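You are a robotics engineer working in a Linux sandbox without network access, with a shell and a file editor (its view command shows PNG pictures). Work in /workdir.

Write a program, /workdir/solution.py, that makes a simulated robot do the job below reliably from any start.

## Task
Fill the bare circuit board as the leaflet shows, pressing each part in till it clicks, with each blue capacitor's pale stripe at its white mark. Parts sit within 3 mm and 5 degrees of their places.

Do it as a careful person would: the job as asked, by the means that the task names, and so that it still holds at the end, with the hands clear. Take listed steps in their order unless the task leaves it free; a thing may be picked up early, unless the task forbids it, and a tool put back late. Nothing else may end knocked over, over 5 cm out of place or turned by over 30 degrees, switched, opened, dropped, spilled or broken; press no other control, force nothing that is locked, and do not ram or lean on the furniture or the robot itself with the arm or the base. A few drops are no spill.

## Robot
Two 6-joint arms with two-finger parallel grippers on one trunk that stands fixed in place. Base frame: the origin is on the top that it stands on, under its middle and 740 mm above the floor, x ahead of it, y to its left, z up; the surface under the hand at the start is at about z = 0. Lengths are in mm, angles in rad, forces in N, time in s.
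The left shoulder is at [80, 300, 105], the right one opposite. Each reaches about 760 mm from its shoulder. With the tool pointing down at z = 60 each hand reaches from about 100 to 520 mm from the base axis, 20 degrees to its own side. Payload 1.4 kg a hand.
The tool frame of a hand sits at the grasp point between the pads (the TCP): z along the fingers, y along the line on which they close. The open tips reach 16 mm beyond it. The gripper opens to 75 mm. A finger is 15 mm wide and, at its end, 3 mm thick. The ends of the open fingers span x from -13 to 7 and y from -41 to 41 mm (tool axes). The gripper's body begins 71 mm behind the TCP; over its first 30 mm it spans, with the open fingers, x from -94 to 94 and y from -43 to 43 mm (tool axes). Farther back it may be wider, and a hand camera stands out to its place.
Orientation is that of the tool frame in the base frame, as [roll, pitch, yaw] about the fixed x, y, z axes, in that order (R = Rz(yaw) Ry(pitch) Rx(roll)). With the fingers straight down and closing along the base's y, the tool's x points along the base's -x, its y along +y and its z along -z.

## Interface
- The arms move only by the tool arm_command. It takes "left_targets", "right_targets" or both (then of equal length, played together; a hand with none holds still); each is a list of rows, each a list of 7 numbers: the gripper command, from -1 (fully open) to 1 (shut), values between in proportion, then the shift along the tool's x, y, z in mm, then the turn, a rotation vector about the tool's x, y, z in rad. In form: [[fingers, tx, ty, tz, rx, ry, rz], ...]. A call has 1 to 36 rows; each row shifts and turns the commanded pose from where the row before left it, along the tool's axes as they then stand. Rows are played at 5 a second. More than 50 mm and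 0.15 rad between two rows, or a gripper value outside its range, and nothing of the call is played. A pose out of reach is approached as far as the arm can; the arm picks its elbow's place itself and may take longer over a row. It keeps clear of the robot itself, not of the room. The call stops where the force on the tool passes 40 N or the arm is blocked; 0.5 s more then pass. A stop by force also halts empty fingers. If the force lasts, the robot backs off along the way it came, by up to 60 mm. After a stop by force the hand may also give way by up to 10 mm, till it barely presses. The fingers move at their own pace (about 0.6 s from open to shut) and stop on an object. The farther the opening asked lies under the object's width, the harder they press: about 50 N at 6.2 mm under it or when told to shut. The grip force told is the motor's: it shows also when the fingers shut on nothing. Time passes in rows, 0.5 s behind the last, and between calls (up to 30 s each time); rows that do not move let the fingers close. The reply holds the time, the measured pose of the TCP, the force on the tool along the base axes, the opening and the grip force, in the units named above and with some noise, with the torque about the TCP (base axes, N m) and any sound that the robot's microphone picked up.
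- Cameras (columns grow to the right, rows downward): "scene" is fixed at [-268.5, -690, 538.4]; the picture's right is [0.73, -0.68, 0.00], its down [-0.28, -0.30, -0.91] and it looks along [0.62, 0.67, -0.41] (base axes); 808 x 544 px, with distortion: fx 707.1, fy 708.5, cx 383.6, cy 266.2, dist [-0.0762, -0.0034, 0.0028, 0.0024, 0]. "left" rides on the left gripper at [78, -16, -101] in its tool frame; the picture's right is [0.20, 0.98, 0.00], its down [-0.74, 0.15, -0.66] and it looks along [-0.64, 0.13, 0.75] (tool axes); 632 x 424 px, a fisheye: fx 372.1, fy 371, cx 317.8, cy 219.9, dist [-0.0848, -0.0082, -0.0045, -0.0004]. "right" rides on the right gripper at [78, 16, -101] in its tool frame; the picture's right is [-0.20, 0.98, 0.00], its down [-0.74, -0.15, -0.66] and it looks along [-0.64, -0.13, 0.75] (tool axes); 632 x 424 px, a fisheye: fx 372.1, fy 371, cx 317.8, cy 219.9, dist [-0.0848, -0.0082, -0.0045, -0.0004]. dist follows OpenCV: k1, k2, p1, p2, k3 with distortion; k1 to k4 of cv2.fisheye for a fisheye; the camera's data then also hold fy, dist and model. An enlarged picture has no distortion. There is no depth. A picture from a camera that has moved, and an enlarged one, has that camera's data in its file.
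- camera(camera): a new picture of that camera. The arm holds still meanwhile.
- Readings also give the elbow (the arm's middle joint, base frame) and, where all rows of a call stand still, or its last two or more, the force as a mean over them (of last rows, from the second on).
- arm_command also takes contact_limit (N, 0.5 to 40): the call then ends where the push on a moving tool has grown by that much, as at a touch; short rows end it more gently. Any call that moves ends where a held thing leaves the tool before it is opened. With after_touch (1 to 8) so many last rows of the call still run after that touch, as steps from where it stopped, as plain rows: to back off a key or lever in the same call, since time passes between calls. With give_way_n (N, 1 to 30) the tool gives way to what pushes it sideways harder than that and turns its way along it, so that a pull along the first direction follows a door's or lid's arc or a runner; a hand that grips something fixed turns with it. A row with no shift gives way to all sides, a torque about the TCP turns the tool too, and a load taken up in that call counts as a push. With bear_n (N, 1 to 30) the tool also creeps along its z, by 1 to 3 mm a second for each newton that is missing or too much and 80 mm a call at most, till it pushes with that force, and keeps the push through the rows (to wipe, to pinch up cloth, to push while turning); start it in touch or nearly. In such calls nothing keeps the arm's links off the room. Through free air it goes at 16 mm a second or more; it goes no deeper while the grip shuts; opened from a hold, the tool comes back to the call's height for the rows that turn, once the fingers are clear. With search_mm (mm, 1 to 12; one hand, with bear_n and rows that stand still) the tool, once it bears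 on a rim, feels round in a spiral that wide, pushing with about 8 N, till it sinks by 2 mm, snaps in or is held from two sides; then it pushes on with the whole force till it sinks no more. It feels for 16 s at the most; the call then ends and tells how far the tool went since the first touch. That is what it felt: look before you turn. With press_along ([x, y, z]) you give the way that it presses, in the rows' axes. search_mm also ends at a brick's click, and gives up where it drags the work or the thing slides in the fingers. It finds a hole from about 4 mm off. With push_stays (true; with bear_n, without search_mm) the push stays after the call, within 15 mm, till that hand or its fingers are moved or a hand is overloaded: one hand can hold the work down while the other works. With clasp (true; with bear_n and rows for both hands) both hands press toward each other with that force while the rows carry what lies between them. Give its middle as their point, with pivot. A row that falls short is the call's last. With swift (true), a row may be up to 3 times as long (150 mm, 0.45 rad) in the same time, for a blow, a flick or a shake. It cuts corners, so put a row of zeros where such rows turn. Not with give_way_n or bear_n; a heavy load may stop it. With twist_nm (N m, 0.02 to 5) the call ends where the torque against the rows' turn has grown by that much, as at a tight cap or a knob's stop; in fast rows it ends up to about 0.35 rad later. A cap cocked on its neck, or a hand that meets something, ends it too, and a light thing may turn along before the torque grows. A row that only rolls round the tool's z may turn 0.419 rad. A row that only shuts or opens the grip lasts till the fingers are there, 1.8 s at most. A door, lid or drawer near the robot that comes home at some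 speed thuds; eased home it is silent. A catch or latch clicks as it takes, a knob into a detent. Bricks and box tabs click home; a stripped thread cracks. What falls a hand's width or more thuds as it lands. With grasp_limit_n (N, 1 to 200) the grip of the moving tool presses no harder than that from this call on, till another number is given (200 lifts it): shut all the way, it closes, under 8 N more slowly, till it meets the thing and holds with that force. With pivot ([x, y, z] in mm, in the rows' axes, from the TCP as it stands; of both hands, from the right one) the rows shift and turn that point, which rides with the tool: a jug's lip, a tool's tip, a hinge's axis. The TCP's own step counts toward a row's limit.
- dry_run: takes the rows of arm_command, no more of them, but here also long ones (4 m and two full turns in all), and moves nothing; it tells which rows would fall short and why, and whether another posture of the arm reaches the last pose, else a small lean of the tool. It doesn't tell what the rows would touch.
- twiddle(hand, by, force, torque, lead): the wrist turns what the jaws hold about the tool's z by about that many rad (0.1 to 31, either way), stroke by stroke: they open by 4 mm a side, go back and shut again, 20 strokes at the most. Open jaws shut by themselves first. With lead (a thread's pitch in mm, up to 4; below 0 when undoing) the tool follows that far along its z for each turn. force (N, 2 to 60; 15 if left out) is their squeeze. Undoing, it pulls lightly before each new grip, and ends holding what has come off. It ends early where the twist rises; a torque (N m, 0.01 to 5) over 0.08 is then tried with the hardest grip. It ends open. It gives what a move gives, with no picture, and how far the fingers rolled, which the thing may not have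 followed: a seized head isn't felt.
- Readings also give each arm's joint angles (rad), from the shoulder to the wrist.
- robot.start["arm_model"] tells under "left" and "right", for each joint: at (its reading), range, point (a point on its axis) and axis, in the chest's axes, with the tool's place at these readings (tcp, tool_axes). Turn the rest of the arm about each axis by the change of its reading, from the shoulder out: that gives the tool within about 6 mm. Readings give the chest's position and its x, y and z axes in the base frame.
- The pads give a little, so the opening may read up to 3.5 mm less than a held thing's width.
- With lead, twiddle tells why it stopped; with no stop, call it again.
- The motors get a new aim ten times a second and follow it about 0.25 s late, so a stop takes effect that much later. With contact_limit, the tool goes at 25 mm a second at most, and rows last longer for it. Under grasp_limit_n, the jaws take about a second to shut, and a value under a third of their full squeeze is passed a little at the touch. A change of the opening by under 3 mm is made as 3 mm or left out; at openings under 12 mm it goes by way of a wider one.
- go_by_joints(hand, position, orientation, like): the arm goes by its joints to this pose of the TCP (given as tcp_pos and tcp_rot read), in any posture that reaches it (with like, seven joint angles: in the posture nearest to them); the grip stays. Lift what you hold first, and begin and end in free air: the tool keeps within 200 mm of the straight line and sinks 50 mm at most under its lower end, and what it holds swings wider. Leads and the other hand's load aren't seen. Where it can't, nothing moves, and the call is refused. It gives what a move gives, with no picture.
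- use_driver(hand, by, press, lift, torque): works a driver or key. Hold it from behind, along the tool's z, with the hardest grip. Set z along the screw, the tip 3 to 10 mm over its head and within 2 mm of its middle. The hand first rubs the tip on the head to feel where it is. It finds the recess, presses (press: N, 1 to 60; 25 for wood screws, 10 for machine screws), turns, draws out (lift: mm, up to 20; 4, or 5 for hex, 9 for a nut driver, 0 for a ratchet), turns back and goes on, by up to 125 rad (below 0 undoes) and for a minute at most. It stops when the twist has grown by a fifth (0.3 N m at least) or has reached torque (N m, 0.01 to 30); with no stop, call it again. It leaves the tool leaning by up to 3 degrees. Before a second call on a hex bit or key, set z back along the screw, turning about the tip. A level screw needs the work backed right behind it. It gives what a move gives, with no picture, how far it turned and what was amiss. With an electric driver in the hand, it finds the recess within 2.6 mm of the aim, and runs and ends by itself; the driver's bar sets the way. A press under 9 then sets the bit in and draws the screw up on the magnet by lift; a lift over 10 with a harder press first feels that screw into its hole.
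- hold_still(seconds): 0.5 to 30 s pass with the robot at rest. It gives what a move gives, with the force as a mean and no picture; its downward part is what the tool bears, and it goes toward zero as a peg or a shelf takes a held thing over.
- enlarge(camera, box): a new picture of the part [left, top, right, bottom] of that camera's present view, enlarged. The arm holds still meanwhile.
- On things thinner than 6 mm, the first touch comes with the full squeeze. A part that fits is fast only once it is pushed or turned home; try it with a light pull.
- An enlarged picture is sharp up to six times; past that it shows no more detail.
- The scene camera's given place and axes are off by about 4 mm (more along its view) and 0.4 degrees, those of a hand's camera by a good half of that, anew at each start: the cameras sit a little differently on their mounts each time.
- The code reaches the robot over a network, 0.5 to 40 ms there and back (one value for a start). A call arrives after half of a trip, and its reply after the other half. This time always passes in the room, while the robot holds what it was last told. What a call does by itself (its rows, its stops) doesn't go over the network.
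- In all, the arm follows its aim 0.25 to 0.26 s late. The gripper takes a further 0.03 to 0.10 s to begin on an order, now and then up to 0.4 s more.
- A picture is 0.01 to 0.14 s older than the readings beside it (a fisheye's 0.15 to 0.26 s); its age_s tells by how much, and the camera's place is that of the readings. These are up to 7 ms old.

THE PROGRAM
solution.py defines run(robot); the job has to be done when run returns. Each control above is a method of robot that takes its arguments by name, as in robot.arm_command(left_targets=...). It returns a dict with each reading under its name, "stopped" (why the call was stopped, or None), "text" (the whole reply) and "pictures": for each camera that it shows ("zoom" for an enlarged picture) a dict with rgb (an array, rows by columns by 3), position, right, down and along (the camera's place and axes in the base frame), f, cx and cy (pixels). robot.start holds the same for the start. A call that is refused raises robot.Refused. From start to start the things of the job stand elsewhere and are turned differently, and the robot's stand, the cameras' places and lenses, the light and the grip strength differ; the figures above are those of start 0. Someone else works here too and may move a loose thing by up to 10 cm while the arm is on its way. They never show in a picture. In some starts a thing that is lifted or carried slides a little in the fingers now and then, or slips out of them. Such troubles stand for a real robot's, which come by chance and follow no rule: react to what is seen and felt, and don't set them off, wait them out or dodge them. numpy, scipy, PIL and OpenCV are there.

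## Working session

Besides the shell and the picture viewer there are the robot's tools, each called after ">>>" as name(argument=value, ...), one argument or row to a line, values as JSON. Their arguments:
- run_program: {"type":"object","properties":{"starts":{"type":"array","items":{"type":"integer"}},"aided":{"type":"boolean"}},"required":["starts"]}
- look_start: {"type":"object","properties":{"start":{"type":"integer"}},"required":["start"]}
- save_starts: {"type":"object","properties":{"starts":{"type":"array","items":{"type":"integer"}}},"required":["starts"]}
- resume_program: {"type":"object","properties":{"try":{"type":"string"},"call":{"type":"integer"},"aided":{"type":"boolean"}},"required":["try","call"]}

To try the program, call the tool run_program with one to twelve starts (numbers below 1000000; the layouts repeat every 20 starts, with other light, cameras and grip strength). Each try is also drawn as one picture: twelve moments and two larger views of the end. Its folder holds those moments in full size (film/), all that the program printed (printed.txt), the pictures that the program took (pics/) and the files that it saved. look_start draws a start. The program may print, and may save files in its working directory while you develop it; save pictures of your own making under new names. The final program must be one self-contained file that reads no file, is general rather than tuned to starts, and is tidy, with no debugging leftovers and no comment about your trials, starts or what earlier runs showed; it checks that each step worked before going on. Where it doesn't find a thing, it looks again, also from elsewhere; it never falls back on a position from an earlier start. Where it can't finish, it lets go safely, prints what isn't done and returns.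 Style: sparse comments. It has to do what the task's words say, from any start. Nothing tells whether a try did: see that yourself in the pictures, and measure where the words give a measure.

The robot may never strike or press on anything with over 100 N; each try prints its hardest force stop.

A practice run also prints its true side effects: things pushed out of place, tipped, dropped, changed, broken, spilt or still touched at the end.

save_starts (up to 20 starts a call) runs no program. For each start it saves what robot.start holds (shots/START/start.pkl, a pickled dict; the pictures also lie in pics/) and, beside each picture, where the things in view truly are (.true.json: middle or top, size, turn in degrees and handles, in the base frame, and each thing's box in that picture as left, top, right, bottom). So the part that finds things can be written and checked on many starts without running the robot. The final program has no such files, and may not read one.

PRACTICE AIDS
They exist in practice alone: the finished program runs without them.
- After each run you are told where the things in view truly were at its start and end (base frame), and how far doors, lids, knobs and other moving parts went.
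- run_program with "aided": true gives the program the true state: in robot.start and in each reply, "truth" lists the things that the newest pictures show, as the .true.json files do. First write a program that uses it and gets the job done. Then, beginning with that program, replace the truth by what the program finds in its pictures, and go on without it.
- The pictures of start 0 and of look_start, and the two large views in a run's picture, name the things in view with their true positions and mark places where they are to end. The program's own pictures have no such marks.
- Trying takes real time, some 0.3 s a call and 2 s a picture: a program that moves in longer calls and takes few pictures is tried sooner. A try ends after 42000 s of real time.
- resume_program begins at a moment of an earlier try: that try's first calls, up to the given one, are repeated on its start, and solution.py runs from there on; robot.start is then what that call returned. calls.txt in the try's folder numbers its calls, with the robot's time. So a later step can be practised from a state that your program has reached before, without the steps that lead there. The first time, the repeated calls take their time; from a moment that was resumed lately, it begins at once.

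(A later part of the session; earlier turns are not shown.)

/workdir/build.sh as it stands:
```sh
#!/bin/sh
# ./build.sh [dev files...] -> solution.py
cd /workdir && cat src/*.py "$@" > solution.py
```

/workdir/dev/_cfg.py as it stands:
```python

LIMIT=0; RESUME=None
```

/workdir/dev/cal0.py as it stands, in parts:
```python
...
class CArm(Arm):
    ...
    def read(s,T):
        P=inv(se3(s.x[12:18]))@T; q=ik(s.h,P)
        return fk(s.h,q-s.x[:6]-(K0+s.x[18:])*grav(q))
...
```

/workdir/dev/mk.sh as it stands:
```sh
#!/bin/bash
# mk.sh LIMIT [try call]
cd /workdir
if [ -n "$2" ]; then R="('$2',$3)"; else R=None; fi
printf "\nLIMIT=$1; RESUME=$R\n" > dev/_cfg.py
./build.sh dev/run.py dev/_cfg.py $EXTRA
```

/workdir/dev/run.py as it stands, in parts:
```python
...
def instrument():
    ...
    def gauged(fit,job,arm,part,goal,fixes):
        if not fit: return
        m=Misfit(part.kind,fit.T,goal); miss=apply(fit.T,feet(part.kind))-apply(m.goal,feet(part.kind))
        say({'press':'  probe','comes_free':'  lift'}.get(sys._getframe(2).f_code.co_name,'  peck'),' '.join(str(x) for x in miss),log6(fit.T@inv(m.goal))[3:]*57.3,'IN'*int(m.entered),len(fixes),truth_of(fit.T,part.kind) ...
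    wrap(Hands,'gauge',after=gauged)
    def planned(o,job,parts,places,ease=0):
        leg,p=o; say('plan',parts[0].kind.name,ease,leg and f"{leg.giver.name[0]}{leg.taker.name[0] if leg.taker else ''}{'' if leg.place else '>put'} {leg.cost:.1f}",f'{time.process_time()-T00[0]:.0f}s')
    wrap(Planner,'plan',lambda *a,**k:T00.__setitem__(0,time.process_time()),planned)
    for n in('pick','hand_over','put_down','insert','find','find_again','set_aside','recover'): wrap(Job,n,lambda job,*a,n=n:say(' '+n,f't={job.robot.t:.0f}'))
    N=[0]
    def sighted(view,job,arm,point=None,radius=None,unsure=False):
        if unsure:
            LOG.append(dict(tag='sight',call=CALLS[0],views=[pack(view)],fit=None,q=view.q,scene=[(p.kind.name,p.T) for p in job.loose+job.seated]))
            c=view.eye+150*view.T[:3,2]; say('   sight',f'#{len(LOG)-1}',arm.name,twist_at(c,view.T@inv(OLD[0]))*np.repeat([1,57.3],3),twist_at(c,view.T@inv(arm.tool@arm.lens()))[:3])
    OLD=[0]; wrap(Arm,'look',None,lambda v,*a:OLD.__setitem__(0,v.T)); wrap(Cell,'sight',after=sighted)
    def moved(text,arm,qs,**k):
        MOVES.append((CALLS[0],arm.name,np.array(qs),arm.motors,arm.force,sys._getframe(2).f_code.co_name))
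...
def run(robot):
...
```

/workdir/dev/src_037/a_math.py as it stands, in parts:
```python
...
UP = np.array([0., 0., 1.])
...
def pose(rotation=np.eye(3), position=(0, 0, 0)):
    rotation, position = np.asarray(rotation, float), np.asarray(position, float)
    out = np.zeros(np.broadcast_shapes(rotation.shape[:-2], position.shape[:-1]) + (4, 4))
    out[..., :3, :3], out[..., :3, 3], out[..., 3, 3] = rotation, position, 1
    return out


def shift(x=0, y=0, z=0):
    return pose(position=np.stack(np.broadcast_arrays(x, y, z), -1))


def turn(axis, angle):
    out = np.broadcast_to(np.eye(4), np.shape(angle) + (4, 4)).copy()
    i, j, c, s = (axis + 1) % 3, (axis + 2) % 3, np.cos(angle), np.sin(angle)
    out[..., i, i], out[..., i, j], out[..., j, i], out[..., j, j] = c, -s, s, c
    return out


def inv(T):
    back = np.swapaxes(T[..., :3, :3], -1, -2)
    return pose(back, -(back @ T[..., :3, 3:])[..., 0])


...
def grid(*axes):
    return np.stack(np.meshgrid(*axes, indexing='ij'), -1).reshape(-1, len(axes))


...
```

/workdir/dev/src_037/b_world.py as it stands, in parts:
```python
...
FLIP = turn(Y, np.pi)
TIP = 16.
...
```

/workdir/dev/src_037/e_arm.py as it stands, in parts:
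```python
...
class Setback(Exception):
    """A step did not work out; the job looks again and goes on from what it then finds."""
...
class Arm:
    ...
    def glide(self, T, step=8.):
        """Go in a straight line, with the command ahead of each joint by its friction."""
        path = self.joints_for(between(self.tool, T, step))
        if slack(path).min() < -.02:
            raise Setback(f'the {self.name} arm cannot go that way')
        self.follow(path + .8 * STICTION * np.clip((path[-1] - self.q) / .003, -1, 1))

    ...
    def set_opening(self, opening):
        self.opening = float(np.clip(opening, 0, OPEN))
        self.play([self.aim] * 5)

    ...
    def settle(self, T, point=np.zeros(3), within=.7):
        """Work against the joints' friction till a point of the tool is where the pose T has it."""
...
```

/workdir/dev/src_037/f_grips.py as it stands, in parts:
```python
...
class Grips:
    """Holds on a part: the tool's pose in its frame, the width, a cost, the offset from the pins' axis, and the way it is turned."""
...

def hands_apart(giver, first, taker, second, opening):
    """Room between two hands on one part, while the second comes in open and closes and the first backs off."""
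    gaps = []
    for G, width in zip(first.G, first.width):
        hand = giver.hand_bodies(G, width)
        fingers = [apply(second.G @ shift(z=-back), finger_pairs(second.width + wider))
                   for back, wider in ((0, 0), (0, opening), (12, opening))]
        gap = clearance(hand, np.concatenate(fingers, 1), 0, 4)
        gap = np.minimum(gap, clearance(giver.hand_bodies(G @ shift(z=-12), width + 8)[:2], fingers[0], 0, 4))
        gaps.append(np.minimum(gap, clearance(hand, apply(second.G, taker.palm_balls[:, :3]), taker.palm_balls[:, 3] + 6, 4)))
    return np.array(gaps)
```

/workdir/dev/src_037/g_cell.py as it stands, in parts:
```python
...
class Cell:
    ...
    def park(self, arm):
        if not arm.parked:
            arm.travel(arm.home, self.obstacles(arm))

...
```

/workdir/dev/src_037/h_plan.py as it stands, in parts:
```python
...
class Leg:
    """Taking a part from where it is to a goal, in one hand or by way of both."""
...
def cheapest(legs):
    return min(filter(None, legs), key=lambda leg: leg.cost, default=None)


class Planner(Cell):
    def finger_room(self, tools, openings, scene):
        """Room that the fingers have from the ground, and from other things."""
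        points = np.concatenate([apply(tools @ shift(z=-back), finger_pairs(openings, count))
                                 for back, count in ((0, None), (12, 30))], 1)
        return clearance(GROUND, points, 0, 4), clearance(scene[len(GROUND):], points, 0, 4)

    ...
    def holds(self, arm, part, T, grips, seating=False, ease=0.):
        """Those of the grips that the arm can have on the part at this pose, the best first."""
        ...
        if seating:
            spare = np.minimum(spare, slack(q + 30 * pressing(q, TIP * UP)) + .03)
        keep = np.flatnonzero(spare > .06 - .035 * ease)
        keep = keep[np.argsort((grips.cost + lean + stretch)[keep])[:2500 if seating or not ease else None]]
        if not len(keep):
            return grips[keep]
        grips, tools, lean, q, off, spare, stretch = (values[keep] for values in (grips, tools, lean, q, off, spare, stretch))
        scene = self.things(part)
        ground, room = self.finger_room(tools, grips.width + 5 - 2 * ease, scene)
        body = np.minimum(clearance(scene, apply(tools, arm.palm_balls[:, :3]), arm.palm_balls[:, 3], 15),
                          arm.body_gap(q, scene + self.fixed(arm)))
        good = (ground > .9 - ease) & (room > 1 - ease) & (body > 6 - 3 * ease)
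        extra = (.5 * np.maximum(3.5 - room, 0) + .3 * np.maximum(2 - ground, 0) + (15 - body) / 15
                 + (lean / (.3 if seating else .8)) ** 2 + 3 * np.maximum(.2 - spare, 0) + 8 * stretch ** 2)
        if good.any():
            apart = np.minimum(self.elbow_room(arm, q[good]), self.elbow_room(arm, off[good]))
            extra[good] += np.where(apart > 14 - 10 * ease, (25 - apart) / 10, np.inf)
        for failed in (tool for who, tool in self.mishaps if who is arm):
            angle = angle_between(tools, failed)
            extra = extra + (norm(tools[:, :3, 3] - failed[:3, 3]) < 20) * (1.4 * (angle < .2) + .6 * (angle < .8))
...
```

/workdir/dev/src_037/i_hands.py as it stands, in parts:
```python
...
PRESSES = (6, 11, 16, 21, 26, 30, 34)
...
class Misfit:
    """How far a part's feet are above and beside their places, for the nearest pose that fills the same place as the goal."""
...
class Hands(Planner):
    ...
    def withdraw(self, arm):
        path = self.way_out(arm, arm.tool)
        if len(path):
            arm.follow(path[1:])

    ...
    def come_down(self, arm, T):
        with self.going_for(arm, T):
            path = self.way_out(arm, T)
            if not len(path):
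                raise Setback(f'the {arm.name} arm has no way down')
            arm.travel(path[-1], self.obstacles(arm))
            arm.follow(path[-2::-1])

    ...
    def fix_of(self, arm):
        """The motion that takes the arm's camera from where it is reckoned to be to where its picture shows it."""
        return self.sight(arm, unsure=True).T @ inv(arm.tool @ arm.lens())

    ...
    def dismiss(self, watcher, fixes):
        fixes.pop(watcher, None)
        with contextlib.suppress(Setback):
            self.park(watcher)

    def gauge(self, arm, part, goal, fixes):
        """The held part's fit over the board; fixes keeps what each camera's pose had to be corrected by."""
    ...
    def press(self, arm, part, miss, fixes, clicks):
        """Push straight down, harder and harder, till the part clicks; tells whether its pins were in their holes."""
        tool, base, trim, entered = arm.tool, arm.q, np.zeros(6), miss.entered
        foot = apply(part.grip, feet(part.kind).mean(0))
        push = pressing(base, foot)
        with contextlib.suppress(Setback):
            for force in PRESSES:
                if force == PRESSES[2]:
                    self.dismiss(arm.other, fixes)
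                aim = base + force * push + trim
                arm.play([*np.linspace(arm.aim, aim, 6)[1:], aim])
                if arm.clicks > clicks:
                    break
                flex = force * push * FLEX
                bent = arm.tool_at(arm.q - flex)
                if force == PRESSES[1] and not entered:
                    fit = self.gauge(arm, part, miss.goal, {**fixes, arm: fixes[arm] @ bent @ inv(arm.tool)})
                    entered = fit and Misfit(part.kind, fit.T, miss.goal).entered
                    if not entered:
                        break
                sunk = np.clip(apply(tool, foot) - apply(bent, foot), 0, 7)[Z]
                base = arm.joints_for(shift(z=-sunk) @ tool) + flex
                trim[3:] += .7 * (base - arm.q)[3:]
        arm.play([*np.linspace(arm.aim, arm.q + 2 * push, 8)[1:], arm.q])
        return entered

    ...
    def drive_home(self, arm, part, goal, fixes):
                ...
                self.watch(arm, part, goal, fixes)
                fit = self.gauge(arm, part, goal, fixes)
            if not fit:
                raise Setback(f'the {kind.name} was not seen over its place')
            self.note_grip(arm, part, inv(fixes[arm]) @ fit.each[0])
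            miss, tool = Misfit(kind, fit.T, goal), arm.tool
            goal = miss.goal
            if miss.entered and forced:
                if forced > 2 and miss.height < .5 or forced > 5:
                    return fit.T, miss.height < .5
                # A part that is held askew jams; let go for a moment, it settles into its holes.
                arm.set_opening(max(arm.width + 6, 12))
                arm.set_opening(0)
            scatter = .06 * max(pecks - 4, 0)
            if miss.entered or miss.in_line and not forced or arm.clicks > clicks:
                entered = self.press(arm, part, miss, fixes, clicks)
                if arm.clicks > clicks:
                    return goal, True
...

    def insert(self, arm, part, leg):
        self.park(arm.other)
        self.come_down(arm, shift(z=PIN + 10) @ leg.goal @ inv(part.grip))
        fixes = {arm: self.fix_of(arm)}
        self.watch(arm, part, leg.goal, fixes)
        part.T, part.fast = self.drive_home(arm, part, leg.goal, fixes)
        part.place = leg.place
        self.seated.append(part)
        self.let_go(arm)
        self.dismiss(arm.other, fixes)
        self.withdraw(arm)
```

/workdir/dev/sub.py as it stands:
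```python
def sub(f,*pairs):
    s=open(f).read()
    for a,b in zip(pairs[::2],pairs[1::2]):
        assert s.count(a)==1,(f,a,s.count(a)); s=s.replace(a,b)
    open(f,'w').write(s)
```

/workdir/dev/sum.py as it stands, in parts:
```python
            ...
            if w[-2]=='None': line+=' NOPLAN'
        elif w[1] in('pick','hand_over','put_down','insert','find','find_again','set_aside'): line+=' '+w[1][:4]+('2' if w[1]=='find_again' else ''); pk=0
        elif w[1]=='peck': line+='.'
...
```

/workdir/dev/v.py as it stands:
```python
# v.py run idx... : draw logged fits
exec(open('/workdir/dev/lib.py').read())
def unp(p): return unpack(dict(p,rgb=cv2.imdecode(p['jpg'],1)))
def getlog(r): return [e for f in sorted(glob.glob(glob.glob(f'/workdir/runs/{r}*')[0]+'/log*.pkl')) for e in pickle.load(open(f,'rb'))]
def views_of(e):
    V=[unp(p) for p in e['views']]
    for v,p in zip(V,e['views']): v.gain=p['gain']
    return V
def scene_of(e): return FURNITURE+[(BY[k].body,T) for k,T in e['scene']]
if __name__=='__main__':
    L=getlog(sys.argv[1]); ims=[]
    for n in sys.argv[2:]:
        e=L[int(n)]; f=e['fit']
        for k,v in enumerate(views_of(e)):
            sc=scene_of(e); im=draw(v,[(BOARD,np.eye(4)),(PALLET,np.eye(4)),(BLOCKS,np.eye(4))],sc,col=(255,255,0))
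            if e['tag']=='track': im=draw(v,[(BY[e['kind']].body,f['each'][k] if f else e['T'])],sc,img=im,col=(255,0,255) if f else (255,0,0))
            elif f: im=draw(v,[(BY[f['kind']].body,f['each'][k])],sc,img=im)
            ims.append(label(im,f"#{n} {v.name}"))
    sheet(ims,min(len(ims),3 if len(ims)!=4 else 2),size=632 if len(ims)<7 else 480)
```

```bash
cd /workdir && cat > /tmp/e.py <<'E'
exec(open('dev/sub.py').read())
sub('src/h_plan.py', """        ground, room = self.finger_room(tools, grips.width + 5 - 2 * ease, scene)
""", """        ground, room = self.finger_room(tools, grips.width + 5 - 2 * ease, scene)
        if seating:
            room = np.minimum(room, self.finger_room(tools, grips.width, scene)[1])
""")
sub('src/f_grips.py', """def hands_apart(""", """def pokes_on(kind):
    \"\"\"Ways to set the shut fingertips on the top of a part.\"\"\"
    G = np.array([shift(z=kind.size[Z]) @ turn(Z, spin) @ FLIP @ turn(Y, lean) @ shift(x=5 * np.sign(lean), z=-TIP)
                  for spin, lean in grid(np.arange(8) * np.pi / 4, (-.4, -.2, 0, .2, .4))])
    return Grips(G, *np.zeros((4, len(G))))


def hands_apart(""")
sub('src/i_hands.py', """                if forced > 2 and miss.height < .5 or forced > 5:
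""", """                if forced > 2:
""", """    def insert(self, arm, part, leg):
""", """    def push_home(self, part):
        \"\"\"Press on the top of a part that stands in its place but has not clicked.\"\"\"
        options = {arm: self.holds(arm, part, part.T, pokes_on(part.kind), True, .7) for arm in self.arms}
        leg = cheapest(Leg(pokes.cost[0], arm, pokes[0], part.T) for arm, pokes in options.items() if len(pokes))
        if not leg:
            raise Setback(f'there is no way to press on the {part.kind.name}')
        arm, clicks, tool = leg.giver, leg.giver.clicks, part.T @ leg.first.G
        self.park(arm.other)
        arm.set_opening(0)
        self.come_down(arm, shift(z=12) @ tool)
        tool = inv(self.fix_of(arm)) @ tool
        arm.glide(shift(z=3) @ tool)
        arm.settle(shift(z=3) @ tool, TIP * UP)
        arm.glide(shift(z=-1) @ tool)
        part.grip = inv(leg.first.G)
        self.press(arm, part, Misfit(part.kind, part.T, part.T), {}, clicks)
        part.fast = arm.clicks > clicks
        self.mishaps.append((arm, tool))
        self.withdraw(arm)

    def insert(self, arm, part, leg):
""", """        self.dismiss(arm.other, fixes)
        self.withdraw(arm)
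""", """        self.dismiss(arm.other, fixes)
        self.withdraw(arm)
        for _ in range(3):
            if not part.fast:
                self.push_home(part)
""")
E
python /tmp/e.py; cat dev/sub.py; grep -n "def park" -A14 src/g_cell.py; grep -n "def shift" -A4 src/a_math.py; grep -n "def grid" -A4 src/a_math.py
```

```text
def sub(f,*pairs):
    s=open(f).read()
    for a,b in zip(pairs[::2],pairs[1::2]):
        assert s.count(a)==1,(f,a,s.count(a)); s=s.replace(a,b)
    open(f,'w').write(s)
39:    def park(self, arm):
40-        if not arm.parked:
41-            arm.travel(arm.home, self.obstacles(arm))
42-
43-    def visit(self, arm, choices, margin=25.):
44-        """Go to the first of these joint positions that has room and a free way; returns its index."""
45-        scene = self.obstacles(arm)
46-        for at in range(0, min(len(choices), 400), 20):
47-            for index in at + np.flatnonzero(arm.gap(choices[at:at + 20], scene, margin) >= margin)[:2]:
48-                if path := arm.route(choices[index], scene):
49-                    arm.travel(choices[index], scene, path)
50-                    return index
51-        return None
52-
53-    def anchor(self, view, unsure=False, furniture=LANDMARKS, least=.3):
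31:def shift(x=0, y=0, z=0):
32-    return pose(position=np.stack(np.broadcast_arrays(x, y, z), -1))
33-
34-
35-def turn(axis, angle):
86:def grid(*axes):
87-    return np.stack(np.meshgrid(*axes, indexing='ij'), -1).reshape(-1, len(axes))
88-
89-
90-# ---------------------------------------------------------------- shapes
```

```bash
cd /workdir && cat > /tmp/e.py <<'E'
exec(open('dev/sub.py').read())
sub('src/i_hands.py', """        options = {arm: self.holds(arm, part, part.T, pokes_on(part.kind), True, .7) for arm in self.arms}
        leg = cheapest(Leg(pokes.cost[0], arm, pokes[0], part.T) for arm, pokes in options.items() if len(pokes))
""", """        T = pose(position=part.middle - part.kind.middle)
        options = {arm: self.holds(arm, part, T, pokes_on(part.kind), True, .7) for arm in self.arms}
        leg = cheapest(Leg(pokes.cost[0], arm, pokes[0], T) for arm, pokes in options.items() if len(pokes))
""", "leg.giver.clicks, part.T @ leg.first.G", "leg.giver.clicks, T @ leg.first.G",
"Misfit(part.kind, part.T, part.T)", "Misfit(part.kind, T, T)")
sub('dev/run.py', "'set_aside','recover')", "'set_aside','recover','push_home')")
sub('dev/sum.py', "'find_again','set_aside')", "'find_again','set_aside','push_home')")
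E
python /tmp/e.py
cat > dev/soft.py <<'E'

_press=Hands.press
class Entered(Exception): pass
def press2(self, arm, part, miss, fixes, clicks):
    global PRESSES
    if not fixes: return _press(self, arm, part, miss, fixes, clicks)
    old=PRESSES; PRESSES=(2,3,3.01) if miss.entered else (6,11,11.01)
    try: e=_press(self, arm, part, miss, fixes, clicks)
    finally: PRESSES=old
    if e and arm.clicks==clicks: raise Entered()
    return e
Hands.press=press2
_dh=Hands.drive_home
def dh(self, arm, part, goal, fixes):
    try: return _dh(self, arm, part, goal, fixes)
    except Entered:
        fit=self.gauge(arm, part, goal, fixes)
        return (fit.T if fit else shift(z=4)@goal), False
Hands.drive_home=dh
E
EXTRA=dev/soft.py dev/mk.sh 0 && python -c "import solution"
```

```text
(no output)
```

>>> run_program(
  starts=[153,140],
  aided=true,
)

```text
start 153: the program ran to its end; ended at 553 s after 232 calls; force stops 0; side effects: cb fuse is still touched; picture: runs/038_start153/film.png
truly, at the start (base frame, mm): white header middle [428.0, 244.0, 10.0], turned -70.0 degrees; film capacitor middle [280.0, 172.0, 21.0], turned -138.0 degrees; film capacitor middle [346.0, -351.0, 21.0], turned -148.0 degrees; power relay middle [203.0, 162.0, 28.0], turned -29.0 degrees; cement resistor middle [381.0, 214.0, 20.0], turned -65.0 degrees; cement resistor middle [403.0, 48.0, 20.0], turned 76.0 degrees; finned rectifier middle [363.0, -298.0, 33.0], turned -61.0 degrees; ring choke middle [380.0, -214.0, 25.0], turned -117.0 degrees; electrolytic capacitor middle [383.0, 169.0, 31.0], turned -90.0 degrees; electrolytic capacitor middle [459.0, 118.0, 30.0], turned -81.0 degrees; electrolytic capacitor middle [478.0, -171.0, 31.0],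 turned -53.0 degrees; electrolytic capacitor middle [404.0, -279.0, 31.0], turned -61.0 degrees; bare board middle [353.0, -70.0, 38.0], turned -90.0 degrees; board kit pallet middle [443.0, -70.0, 20.0], turned -90.0 degrees; leaflet middle [614.0, -70.0, 148.0], turned -90.0 degrees; test meter middle [563.0, 670.0, 70.0], turned -90.0 degrees
truly, at the end (base frame, mm): cartridge fuse middle [307.0, -82.0, 46.0], turned 90.0 degrees; white header middle [428.0, 244.0, 10.0], turned -70.0 degrees; red header middle [162.0, -117.0, 20.0], turned 70.0 degrees; film capacitor middle [280.0, 172.0, 21.0], turned -138.0 degrees; film capacitor middle [346.0, -351.0, 21.0], turned -148.0 degrees; power relay middle [203.0, 162.0, 28.0], turned -29.0 degrees; cement resistor middle [381.0, 214.0, 20.0], turned -65.0 degrees; cement resistor middle [403.0, 48.0, 20.0], turned 76.0 degrees; finned rectifier middle [363.0, -298.0, 33.0], turned -61.0 degrees; ring choke middle [380.0, -214.0, 25.0], turned -117.0 degrees; electrolytic capacitor middle [383.0, 169.0, 31.0], turned -90.0 degrees; electrolytic capacitor middle [459.0, 118.0, 30.0], turned -81.0 degrees; electrolytic capacitor middle [478.0, -171.0, 31.0], turned -53.0 degrees; electrolytic capacitor middle [404.0, -279.0, 31.0], turned -61.0 degrees; bare board middle [353.0, -70.0, 38.0], turned -90.0 degrees; board kit pallet middle [443.0, -70.0, 20.0], turned -90.0 degrees
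^^^^^^^^^^^^^^^^^^^^^^^^^^^^^^^
  File "solution.py", line 2081, in press
    arm.play([*np.linspace(arm.aim, aim, 6)[1:], aim])
    ~~~~~~~~^^^^^^^^^^^^^^^^^^^^^^^^^^^^^^^^^^^^^^^^^^
  File "solution.py", line 2436, in g
    if after: after(o,self,*a,**k)
              ~~~~~^^^^^^^^^^^^^^^
  File "solution.py", line 2467, in moved
    if MOVES[-1][-1]=='press': say('   press',(arm.q-arm.aim)*1e3,arm.force,(arm.tool@arm.load.grip)[:3,3])
                                                                                      ^^^^^^^^^^^^^
AttributeError: 'NoneType' object has no attribute 'grip'

1 seated 232 calls 100 s cpu

start 140: the program ran to its end; ended at 506 s after 211 calls; force stops 0; side effects: cb fuse is still touched; picture: runs/038_start140/film.png
truly, at the start (base frame, mm): cartridge fuse middle [470.0, -222.0, 20.0], turned 106.0 degrees; white header middle [179.0, 164.0, 20.0], turned -83.0 degrees; film capacitor middle [316.0, 172.0, 21.0], turned 111.0 degrees; film capacitor middle [314.0, -300.0, 21.0], turned -101.0 degrees; power relay middle [214.0, 109.0, 29.0], turned 132.0 degrees; cement resistor middle [211.0, -85.0, 20.0], turned 135.0 degrees; cement resistor middle [140.0, 126.0, 5.0], turned 166.0 degrees; finned rectifier middle [263.0, 37.0, 23.0], turned -13.0 degrees; ring choke middle [462.0, -33.0, 25.0], turned -112.0 degrees; electrolytic capacitor middle [408.0, 144.0, 31.0], turned 47.0 degrees; electrolytic capacitor middle [474.0, 65.0, 31.0], turned 9.0 degrees; electrolytic capacitor middle [472.0, -164.0, 31.0], turned -116.0 degrees; electrolytic capacitor middle [465.0, -339.0, 31.0], turned -137.0 degrees; bare board middle [353.0, -70.0, 38.0], turned -90.0 degrees; board kit pallet middle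 [443.0, -70.0, 20.0], turned -90.0 degrees; leaflet middle [614.0, -70.0, 148.0], turned -90.0 degrees
truly, at the end (base frame, mm): cartridge fuse middle [307.0, -83.0, 46.0], turned 90.0 degrees; white header middle [179.0, 164.0, 20.0], turned -83.0 degrees; red header middle [153.0, -103.0, 9.0], turned -90.0 degrees; film capacitor middle [316.0, 172.0, 21.0], turned 111.0 degrees; film capacitor middle [314.0, -300.0, 21.0], turned -101.0 degrees; power relay middle [214.0, 109.0, 29.0], turned 132.0 degrees; cement resistor middle [211.0, -85.0, 20.0], turned 135.0 degrees; cement resistor middle [140.0, 126.0, 5.0], turned 166.0 degrees; finned rectifier middle [263.0, 37.0, 23.0], turned -13.0 degrees; ring choke middle [462.0, -33.0, 25.0], turned -112.0 degrees; electrolytic capacitor middle [408.0, 144.0, 31.0], turned 47.0 degrees; electrolytic capacitor middle [474.0, 65.0, 31.0], turned 9.0 degrees; electrolytic capacitor middle [472.0, -164.0, 31.0], turned -116.0 degrees; electrolytic capacitor middle [465.0, -339.0, 31.0], turned -137.0 degrees; bare board middle [353.0, -70.0, 38.0], turned -90.0 degrees; board kit pallet middle [443.0, -70.0, 20.0], turned -90.0 degrees
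^^^^^^^^^^^^^^^^^^^^^^^^^^^^^^^
  File "solution.py", line 2081, in press
    arm.play([*np.linspace(arm.aim, aim, 6)[1:], aim])
    ~~~~~~~~^^^^^^^^^^^^^^^^^^^^^^^^^^^^^^^^^^^^^^^^^^
  File "solution.py", line 2436, in g
    if after: after(o,self,*a,**k)
              ~~~~~^^^^^^^^^^^^^^^
  File "solution.py", line 2467, in moved
    if MOVES[-1][-1]=='press': say('   press',(arm.q-arm.aim)*1e3,arm.force,(arm.tool@arm.load.grip)[:3,3])
                                                                                      ^^^^^^^^^^^^^
AttributeError: 'NoneType' object has no attribute 'grip'

1 seated 211 calls 71 s cpu
```

```bash
cd /workdir && sed -i 's/(arm.tool@arm.load.grip)\[:3,3\])/(arm.tool@sys._getframe(2).f_locals["part"].grip)[:3,3])/' dev/run.py && EXTRA=dev/soft.py dev/mk.sh 0 && python -c "import solution" && tail -32 runs/038_start153/trace.txt | head -16 | cut -c1-200
```

```text
  File "solution.py", line 2335, in attempt
    action(*arguments)
    ~~~~~~^^^^^^^^^^^^
  File "solution.py", line 2435, in g
    o=f(self,*a,**k)
  File "solution.py", line 2313, in step
    self.insert(leg.giver, part, leg)
    ~~~~~~~~~~~^^^^^^^^^^^^^^^^^^^^^^
  File "solution.py", line 2435, in g
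    o=f(self,*a,**k)
  File "solution.py", line 2207, in insert
    self.push_home(part)
    ~~~~~~~~~~~~~~^^^^^^
  File "solution.py", line 2435, in g
    o=f(self,*a,**k)
  File "solution.py", line 2189, in push_home
```

>>> run_program(
  starts=[153,140],
  aided=true,
)

```text
start 153: the program ran to its end; ended at 2687 s after 1476 calls; force stops 1, the hardest at 65 N; side effects: none; picture: runs/039_start153/film.png
truly, at the start (base frame, mm): white header middle [428.0, 244.0, 10.0], turned -70.0 degrees; film capacitor middle [280.0, 172.0, 21.0], turned -138.0 degrees; film capacitor middle [346.0, -351.0, 21.0], turned -148.0 degrees; power relay middle [203.0, 162.0, 28.0], turned -29.0 degrees; cement resistor middle [381.0, 214.0, 20.0], turned -65.0 degrees; cement resistor middle [403.0, 48.0, 20.0], turned 76.0 degrees; finned rectifier middle [363.0, -298.0, 33.0], turned -61.0 degrees; ring choke middle [380.0, -214.0, 25.0], turned -117.0 degrees; electrolytic capacitor middle [383.0, 169.0, 31.0], turned -90.0 degrees; electrolytic capacitor middle [459.0, 118.0, 30.0], turned -81.0 degrees; electrolytic capacitor middle [478.0, -171.0, 31.0], turned -53.0 degrees; electrolytic capacitor middle [404.0, -279.0, 31.0], turned -61.0 degrees; bare board middle [353.0, -70.0, 38.0], turned -90.0 degrees; board kit pallet middle [443.0, -70.0, 20.0], turned -90.0 degrees; leaflet middle [614.0, -70.0, 148.0], turned -90.0 degrees; test meter middle [563.0, 670.0, 70.0], turned -90.0 degrees
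truly, at the end (base frame, mm): cartridge fuse middle [307.0, -82.0, 42.0], turned -90.0 degrees; white header middle [307.0, 8.0, 37.0], turned -90.0 degrees; red header middle [307.0, -154.0, 37.0], turned 86.0 degrees; film capacitor middle [349.0, -49.0, 41.0], turned -90.0 degrees; film capacitor middle [349.0, -89.0, 41.0], turned 90.0 degrees; power relay middle [349.0, -2.0, 41.0], turned -90.0 degrees; cement resistor middle [307.0, -20.0, 43.0], turned -90.0 degrees; cement resistor middle [307.0, -40.0, 47.0], turned -90.0 degrees; finned rectifier middle [309.0, -126.0, 47.0], turned -90.0 degrees; ring choke middle [349.0, -134.0, 49.0], turned 90.0 degrees; electrolytic capacitor middle [394.0, -133.0, 56.0], turned -90.0 degrees; electrolytic capacitor middle [394.0, -91.0, 56.0], turned -90.0 degrees; electrolytic capacitor middle [394.0, -49.0, 56.0], turned -90.0 degrees; electrolytic capacitor middle [395.0, -7.0, 56.0], turned -90.0 degrees; bare board middle [353.0, -70.0, 38.0], turned -90.0 degrees; leaflet middle [614.0, -70.0, 148.0], turned -90.0 degrees
14 seated 1476 calls 417 s cpu

start 140: the program ran to its end; ended at 2153 s after 1149 calls; force stops 0; side effects: none; picture: runs/039_start140/film.png
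truly, at the start (base frame, mm): cartridge fuse middle [470.0, -222.0, 20.0], turned 106.0 degrees; white header middle [179.0, 164.0, 20.0], turned -83.0 degrees; film capacitor middle [316.0, 172.0, 21.0], turned 111.0 degrees; film capacitor middle [314.0, -300.0, 21.0], turned -101.0 degrees; power relay middle [214.0, 109.0, 29.0], turned 132.0 degrees; cement resistor middle [211.0, -85.0, 20.0], turned 135.0 degrees; cement resistor middle [140.0, 126.0, 5.0], turned 166.0 degrees; finned rectifier middle [263.0, 37.0, 23.0], turned -13.0 degrees; ring choke middle [462.0, -33.0, 25.0], turned -112.0 degrees; electrolytic capacitor middle [408.0, 144.0, 31.0], turned 47.0 degrees; electrolytic capacitor middle [474.0, 65.0, 31.0], turned 9.0 degrees; electrolytic capacitor middle [472.0, -164.0, 31.0], turned -116.0 degrees; electrolytic capacitor middle [465.0, -339.0, 31.0], turned -137.0 degrees; bare board middle [353.0, -70.0, 38.0], turned -90.0 degrees; board kit pallet middle [443.0, -70.0, 20.0], turned -90.0 degrees; leaflet middle [614.0, -70.0, 148.0], turned -90.0 degrees
truly, at the end (base frame, mm): cartridge fuse middle [307.0, -83.0, 42.0], turned 90.0 degrees; white header middle [307.0, 8.0, 37.0], turned 90.0 degrees; red header middle [307.0, -154.0, 37.0], turned 89.0 degrees; film capacitor middle [349.0, -89.0, 41.0], turned -90.0 degrees; film capacitor middle [349.0, -49.0, 41.0], turned 90.0 degrees; power relay middle [349.0, -2.0, 41.0], turned -90.0 degrees; cement resistor middle [307.0, -21.0, 43.0], turned -90.0 degrees; cement resistor middle [307.0, -45.0, 43.0], turned 90.0 degrees; finned rectifier middle [309.0, -126.0, 47.0], turned -89.0 degrees; ring choke middle [349.0, -134.0, 49.0], turned -90.0 degrees; electrolytic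 capacitor middle [394.0, -49.0, 56.0], turned -90.0 degrees; electrolytic capacitor middle [394.0, -133.0, 56.0], turned -90.0 degrees; electrolytic capacitor middle [394.0, -91.0, 56.0], turned -90.0 degrees; electrolytic capacitor middle [394.0, -7.0, 56.0], turned -90.0 degrees; bare board middle [353.0, -70.0, 38.0], turned -90.0 degrees; leaflet middle [614.0, -70.0, 148.0], turned -90.0 degrees
14 seated 1149 calls 246 s cpu
```

```bash
cd /workdir; python dev/sum.py 039
```

```text
039_start140
  169 fuse: pick inse... push snap3
  216 red header: pick hand inse..s.. push snap3
  285 white header: pick hand inse..s.. push snap3
  355 film capacitor: pick hand inse..p4.5. push snap6
  419 film capacitor: pick hand inse..s.s.^^s.. push snap5
  523 relay: pick hand inse..p4.. push snap5
  582 resistor: pick hand inse..p4.4. push snap7
  647 resistor: pick hand inse...p4.. push snap6
  709 rectifier: pick hand inse... push snap4
  770 choke: pick hand inse..s.. push snap4
  842 capacitor: pick hand inse... push snap6
  913 capacitor: pick hand inse... push snap4
  978 capacitor: pick hand inse.^.p5.5s.p5.6s.. push snap5
  1078 capacitor: pick hand inse... push snap7
039_start153
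  182 fuse: NOPLAN pick [189 the right arm could not reach] find2 pick put_ pick inse.... push snap4
  264 red header: pick [267 the red header is not where it was] find2 [278 the right arm could not reach] NOPLAN pick hand [305 the left hand did not get hold of the red header] hand put_ pick put_ pick hand inse.s.. push snap4
  420 white header: pick hand inse..s.. push snap4
  491 film capacitor: pick hand inse...p4.4. push snap4
  555 film capacitor: pick hand inse.s.s.^.s.p3.5. push snap4
  659 relay: pick [662 the relay is not where it was] find2 pick inse..p4.1. push snap4
  720 resistor: pick hand inse..s.s.p3.2. push snap5
  801 resistor: NOPLAN pick hand inse..s..s..p7....s..p5.2s.. push push push pick inse... push snap4
  1013 choke: pick hand inse.s.. push snap4
  1082 capacitor: pick [1084 the capacitor is not where it was] find2 pick hand inse..p4.2. push snap5
  1183 capacitor: pick hand inse.s.p4.4. push snap6
  1263 capacitor: pick hand inse..s..s.s.^^.s.s.. push snap6
  1401 capacitor: pick hand inse.^.. push snap7
   [1472 the right arm stopped: stopped in row 6 (right hand): the force on the] 1476 Not done: the resistor at (-46, 26) mm from the middle 
```

```bash
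cd /workdir && awk '$1>=801 && $1<=975' runs/039_start153/trace.txt | grep -v "slide\|settle" | cut -c1-170; tail -22 runs/039_start153/trace.txt | cut -c1-330
```

```text
801 plan resistor 0 None 0s
801 plan resistor 0.7 lr 5.3 3s
801  pick t=1588
803    fit #113 e0.61 c0.58 [ 1.   0.1 -0.8  1.7 -1.3  0.4]
808    width left 0.0 12.7
810    fit #114 e0.68 c-0.08 [ 0.1  0.1  0.1 -0.6  0.8 -1.1]
810 plan resistor 0.7 lr 1.6 0s
810  hand_over t=1603
814    fit #115 e0.68 c0.04 [ 0.4  0.3 -0.8 -0.3 -0.2  0.3] [ 0.   0.1 -0.  -0.  -0.2  0.4]
823    width right 0.0 9.1
824    width left 21.7 21.8
826    fit #116 e0.57 c0.34 [-0.6  0.9 -0.4  0.7 -0.4 -0.7]
827 plan resistor 0.7 r 0.0 0s
827  insert t=1634
830    sight #117 right [-1.   0.7  0.2 -0.  -0.   0.1] [-1.   0.7  0.2]
832    sight #118 left [ 0.1 -0.5  0.   0.  -0.1 -0.3] [ 0.1 -0.5  0. ]
835    fit #119 e0.66 c-0.00 [-0.2 -2.1  2.5  2.9  4.3 -0.4] [-0.7 -1.7  2.1  2.9  4.3 -0.4]
835   peck [-2.5  0.6 10. ] [-2.5  0.5 10.4] [3.1 4.1 0.1]  2 T(-46.0 26.0 53.0) tilt 2
838    fit #120 e0.59 c-0.16 [ 0.1  0.7 -0.7 -1.6 -2.7  0.7] [-0.3  0.1 -0.6 -1.5 -2.6  0.7]
838   peck [ 2.2 -0.7  6.2] [ 2.1 -0.7  6. ] [-1.4 -2.9  0.6]  2 T(-44.0 26.0 49.0) tilt 4
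847    fit #121 e0.62 c-0.17 [-0.3 -0.8  0.8  1.3  2.9 -0.2] [-0.9 -0.4  1.1  1.3  3.  -0.2]
847   peck [-3.2  0.7  6.6] [-3.2  0.7  6.7] [1.5 3.5 0. ]  2 T(-45.0 26.0 49.0) tilt 0
850    fit #122 e0.61 c-0.18 [-0.   0.2  0.2 -1.2 -2.2  0.3] [-0.2  0.6 -0.2 -1.  -2.2  0.3]
850   peck [ 1.  -0.   6.6] [ 0.9 -0.   6.5] [-1.1 -2.3  0.5]  2 T(-44.0 26.0 49.0) tilt 4
859    fit #123 e0.59 c-0.06 [-0.  -0.3 -0.1  1.3  2.  -0.5] [-1.   0.8  0.2  1.4  2.1 -0.4]
859   peck [-3.5 -0.1  6.7] [-3.5 -0.1  6.9] [ 1.   2.5 -0.4]  2 T(-46.0 25.0 49.0) tilt 1
862    fit #124 e0.59 c-0.17 [ 0.3  0.4 -0.5 -0.4 -1.2  0.1] [-0.6  0.6 -0.1 -0.4 -1.1  0.2]
862   peck [ 0.4 -0.2  6.9] [ 0.4 -0.2  6.8] [-0.5 -1.3  0. ]  2 T(-44.0 25.0 49.0) tilt 4
863    press [  0.  -26.4 -14.3   6.5 -15.9   1.5] [-0.3 -0.3  5.9] [-45.1  25.5  39.5]
864    press [  0.  -48.  -30.   13.1 -29.6   3.7] [-0.6  0.1 11. ] [-45.5  25.8  38.9]
866    fit #125 e0.64 c-0.10 [-0.1  0.1 -0.1 -0.6 -1.  -0. ] [-0.7 -0.4  0.4 -0.7 -0.9 -0. ]
866   probe [ 0.4 -0.3  7. ] [ 0.4 -0.3  6.9] [-0.9 -2.2  0. ]  2 T(-44.0 25.0 49.0) tilt 4
867    press [ 0.  -3.4 -1.6  2.1 -6.4 -1.2] [1.9 2.7 2.3] [-44.1  24.9  40.6]
870    fit #126 e0.63 c-0.17 [ 0.1  0.1 -0.1  0.2  0.1  0.3] [-0.9  0.7  0.3  0.2  0.1  0.3]
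870   peck [ 1.  -0.7  6.7] [ 0.9 -0.7  6.7] [ 0.  -0.5  0.2]  2 T(-44.0 25.0 49.0) tilt 3
873    fit #127 e0.61 c-0.13 [ 0.   0.  -0.1 -0.1 -0.3 -0.2] [-1.   0.6  0.6 -0.1 -0.3 -0.2]
873   peck [ 0.8 -1.1  6.7] [ 0.8 -1.1  6.7] [-0.1 -0.6 -0.2]  2 T(-44.0 24.0 49.0) tilt 3
876    fit #128 e0.58 c-0.14 [-0.   0.4 -0.1 -1.2 -1.8  0.2] [-0.4  0.2  0.2 -1.1 -1.7  0.2]
876   peck [ 2.  -1.   6.4] [ 2.  -1.   6.3] [-1.3 -2.   0. ]  2 T(-44.0 25.0 49.0) tilt 2
885    fit #129 e0.63 c-0.03 [-0.1 -0.5  0.3  0.8  1.7 -0.7] [-0.2 -0.8  0.8  0.8  1.7 -0.7]
885   peck [-2.5  0.1  6.6] [-2.5  0.1  6.7] [ 0.8  2.2 -0.3]  2 T(-45.0 25.0 49.0) tilt 1
888    fit #130 e0.55 c-0.16 [-0.   0.2 -0.  -0.6 -0.9 -0. ] [-0.5  0.2 -0.2 -0.5 -0.9  0. ]
888   peck [-0.7 -0.2  5.7] [-0.7 -0.2  5.6] [-0.7 -1.   0. ]  2 T(-46.0 26.0 48.0) tilt 2
889    press [  0.  -25.9 -15.1   7.9 -12.9  -1.6] [0.2 1.  6.6] [-46.7  25.9  39. ]
890    press [  0.  -48.6 -25.6  11.7 -24.7  -0.4] [-1.3 -1.   9.8] [-47.1  25.7  37.6]
892    fit #131 e0.59 c-0.02 [ 0.1 -0.1  0.3 -0.5  0.2 -0.2] [-0.4 -0.3 -0.1 -0.5  0.2 -0.1]
892   probe [-1.4 -0.1  5.2] [-1.4 -0.1  5. ] [-1.  -0.7 -0.1]  2 T(-46.0 26.0 47.0) tilt 2
893    press [ 0.  -1.3 -3.6  3.3 -2.6 -0.1] [0.  1.2 1.4] [-46.2  25.5  38.9]
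904    fit #132 e0.65 c-0.12 [-0.4 -1.7 -2.6  0.4  0.   0.2] [-1.  -0.4 -0.9  0.6  0.1  0.2]
904   peck [-1.1 -0.   4.1] [-1.1 -0.   4.1] [ 0.4 -0.2  0.1] IN 2 T(-46.0 26.0 47.0) tilt 1
905    press [ 0.  -8.5 -5.8  4.6 -3.9  0.5] [0.2 0.2 2.4] [-46.   24.   36.1]
906    press [  0.  -14.3  -7.1   5.7  -6.1   0.8] [-0.5 -0.4  3.4] [-46.1  24.   36. ]
908    press [  0.  -14.7  -7.2   5.5  -4.9   1. ] [-0.9 -0.9  3.2] [-46.1  24.   36. ]
909    press [ 0.  -0.1 -2.4  2.9  0.   0.2] [-1.2 -1.7  0.5] [-46.1  24.   36.6]
910    fit #133 e0.49 c-0.50 [-0.   0.  -0.1  0.3 -0.4 -0. ]
910   peck [-0.5 -1.5  2.8] [-0.5 -1.5  2.9] [ 0.5 -0.6  0. ] IN 1 T(-46.0 26.0 47.0) tilt 1
911    width right 15.1 15.1
912  push_home t=1751
914    width left 0.0 0.0
917    sight #134 left [-0.7  0.4 -0.5 -0.   0.1 -0.2] [-0.6  0.3 -0.4]
922    press [  0.  -33.6 -12.7 -21.3 -26.7   2.4] [-0.1  0.4  5.9] [-46.4  25.   36.8]
923    press [  0.  -60.7 -24.8 -15.7 -52.    5.3] [-0.1 -0.6  8.1] [-52.   31.8  34.6]
924    press [  0.  -86.3 -42.9  -3.4 -79.6  -3.2] [-0.5 -0.7 15. ] [-54.7  34.6  32.7]
925    press [   0.1 -111.9  -61.9   11.1 -106.2   -7.1] [-1.2  1.1 20.3] [-55.6  36.2  31. ]
926    press [   0.1 -132.3  -80.6   28.1 -134.7   -9.3] [-1.9  0.4 27.4] [-56.9  37.7  27.5]
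927    press [  -0.3 -155.8  -90.    46.5 -157.2  -13. ] [-2.6  2.2 31.3] [-57.1  38.5  23.9]
928    press [  -1.2 -179.  -105.9   63.8 -178.9  -14.5] [-1.8  0.7 36.9] [-57.   38.4  23. ]
929    press [  2.  -24.   -9.3   2.6 -16.1  -3.1] [ 1.1 -1.   7. ] [-56.8  33.9  35.1]
930  push_home t=1783
931    width left 0.0 0.0
934    sight #135 left [-0.8 -0.1 -0.2 -0.  -0.   0.1] [-0.7 -0.1 -0.2]
941    press [  0.  -19.6  -9.1 -21.7  14.3  -4.2] [ 0.6 -0.8  0.5] [-47.9  23.6  28.1]
942    press [  0.3 -36.  -14.4 -59.1  21.6 -12. ] [ 0.9 -1.8  5.4] [-46.3  17.6  13. ]
943    press [  0.3 -60.3 -34.7 -97.4  27.8 -21.2] [ 1.1 -1.4  9.1] [-47.4  18.   11.7]
944    press [  -0.8  -82.4  -57.3 -132.8   40.   -27.8] [ 1.5 -3.8 13. ] [-47.4  18.8  10.7]
945    press [  -3.1 -104.9  -72.8 -165.5   52.7  -34.7] [ 2.6 -3.8 17.4] [-49.1  20.6   8.2]
946    press [  -4.6 -126.   -86.2 -198.7   62.4  -41.6] [ 3.  -6.9 21.9] [-49.8  20.6   7.4]
947    press [  -7.5 -140.9 -104.6 -227.2   76.   -45.2] [  4.1 -10.   26.2] [-50.5  21.1   5.6]
948    press [ -1.5 -12.3 -10.9  -6.8  22.8   0.1] [ 2.3 -2.9  2.9] [-44.1  17.3  13.9]
949  push_home t=1815
951    width right 0.0 0.0
954    sight #136 right [-0.1 -0.5  0.1  0.   0.   0. ] [-0.1 -0.5  0.1]
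957    press [ 0.  -4.6 -4.1  0.   5.8 -1.1] [ 0.2 -0.2  0.2] [-45.9  21.4  25.7]
958    press [ -0.1 -11.1  -1.1   7.9   3.8  -0.8] [ 0.  -0.5  1.4] [-47.2  17.1   8.7]
959    press [ -0.1 -31.9 -15.4   1.6   5.3   0.2] [-1.  -0.2  4.6] [-47.7  16.7   7.9]
960    press [ -0.1 -48.7 -34.8  -0.9   9.8   0.8] [ 1.9  0.4 11.6] [-48.1  16.9   7. ]
961    press [ -0.1 -66.5 -53.9   1.4  18.3   3.3] [ 1.2 -0.5 15.6] [-49.3  16.9   6.6]
962    press [ -0.1 -86.2 -62.6  -2.7  23.2   4.4] [ 2.8  1.6 19.8] [-49.4  16.8   6.1]
963    press [  -0.2 -102.2  -71.1   -4.    33.2    4.9] [ 2.8  1.  22.4] [-51.4  16.3   4.8]
964    press [ -2.4 -11.1  -2.6  -4.3   1.9   0. ] [2.7 1.5 2.9] [-48.9  18.    8.8]
965 plan rectifier 0 r 5.1 1s
965  pick t=1847
967    fit #137 e0.63 c0.72 [-0.3  1.1 -0.4 -0.9  0.4  0.1]
1449    press [  0.  -17.    2.4 -15.9  -0.9  -0.5] [-0.7  1.1  0.4] [41.8 20.9 38.5]
1450    press [ -0.  -18.7 -10.1 -18.7  -3.5  -0.8] [ 1.  -0.4  2.5] [41.3 20.8 38.3]
1452    press [ -0.  -19.  -10.4 -18.3  -5.1  -0.8] [0.2 0.  3.1] [41.3 20.8 38.2]
1453    press [ 0.   1.4 -4.6  0.5  1.  -0. ] [0.5 0.7 0.4] [42.  20.2 38.8]
1454    fit #208 e0.67 c0.35 [-0.   0.1  0.   0.  -0.   0.1]
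1454   peck [0.8 0.2 4.9] [0.8 0.2 5. ] [-0.4 -0.2 -0. ] IN 1 T(42.0 22.0 61.0) tilt 0
1455    width left 35.9 35.9
1456  push_home t=2647
1458    width right 0.0 0.0
1461    sight #209 right [ 0.2  1.   0.3  0.2 -0.3 -0.2] [0.2 1.  0.3]
1464    settle 1.4->0.8 in 2
1466    press [  0.  -30.9 -16.   -9.  -17.1   2.1] [-1.2 -0.9  3.6] [40.7 22.  39.6]
1467    press [ -0.  -58.9 -30.6 -19.4 -33.    4. ] [ 0.5  1.8 10.6] [40.1 22.  38.8]
1468    press [ -0.  -82.4 -49.4 -27.7 -50.5   4.9] [-0.1  0.5 15.6] [39.7 21.4 37.7]
1469    press [  -0.  -106.9  -67.3  -33.1  -68.7    6.1] [-0.8  0.2 19.2] [38.8 20.6 36.7]
1470    press [  -0.  -129.6  -80.8  -37.6  -87.3    7.2] [-0.9 -0.2 24.6] [37.1 19.2 33.8]
1471    press [  -0.  -145.4  -96.7  -33.4 -101.7    7.9] [-0.6  0.2 28. ] [36.4 18.8 29.8]
1472    ! right stopped in row 6 (right hand): the force on the tool passed its limit at 65 N (the readings are from after the stop); the commanded pose is now the measured one ['heard: snap', 'stops so far: 1, the hardest at 65 N', 'stopped in row 6 (right hand): the force on the tool passed its limit at 65 N (the readings are 
1472 SETBACK the right arm stopped: stopped in row 6 (right hand): the force on the tool passed its limit at 65 N (the readings are from after the stop); the commanded pose is now the measured one
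1473    press [ 0.  -2.8  3.6 -1.3  5.3  0.2] [ 0.2 -0.7  2.8] [43.1 36.7 33.4]
1476    reset right False [ 2.6  6.6 -6.9  7.3 -0.6  3.5]
1476 Not done: the resistor at (-46, 26) mm from the middle of the board.
```

```bash
cd /workdir; python dev/v.py 039_start153 120 121 124
```

```text
(no output)
```

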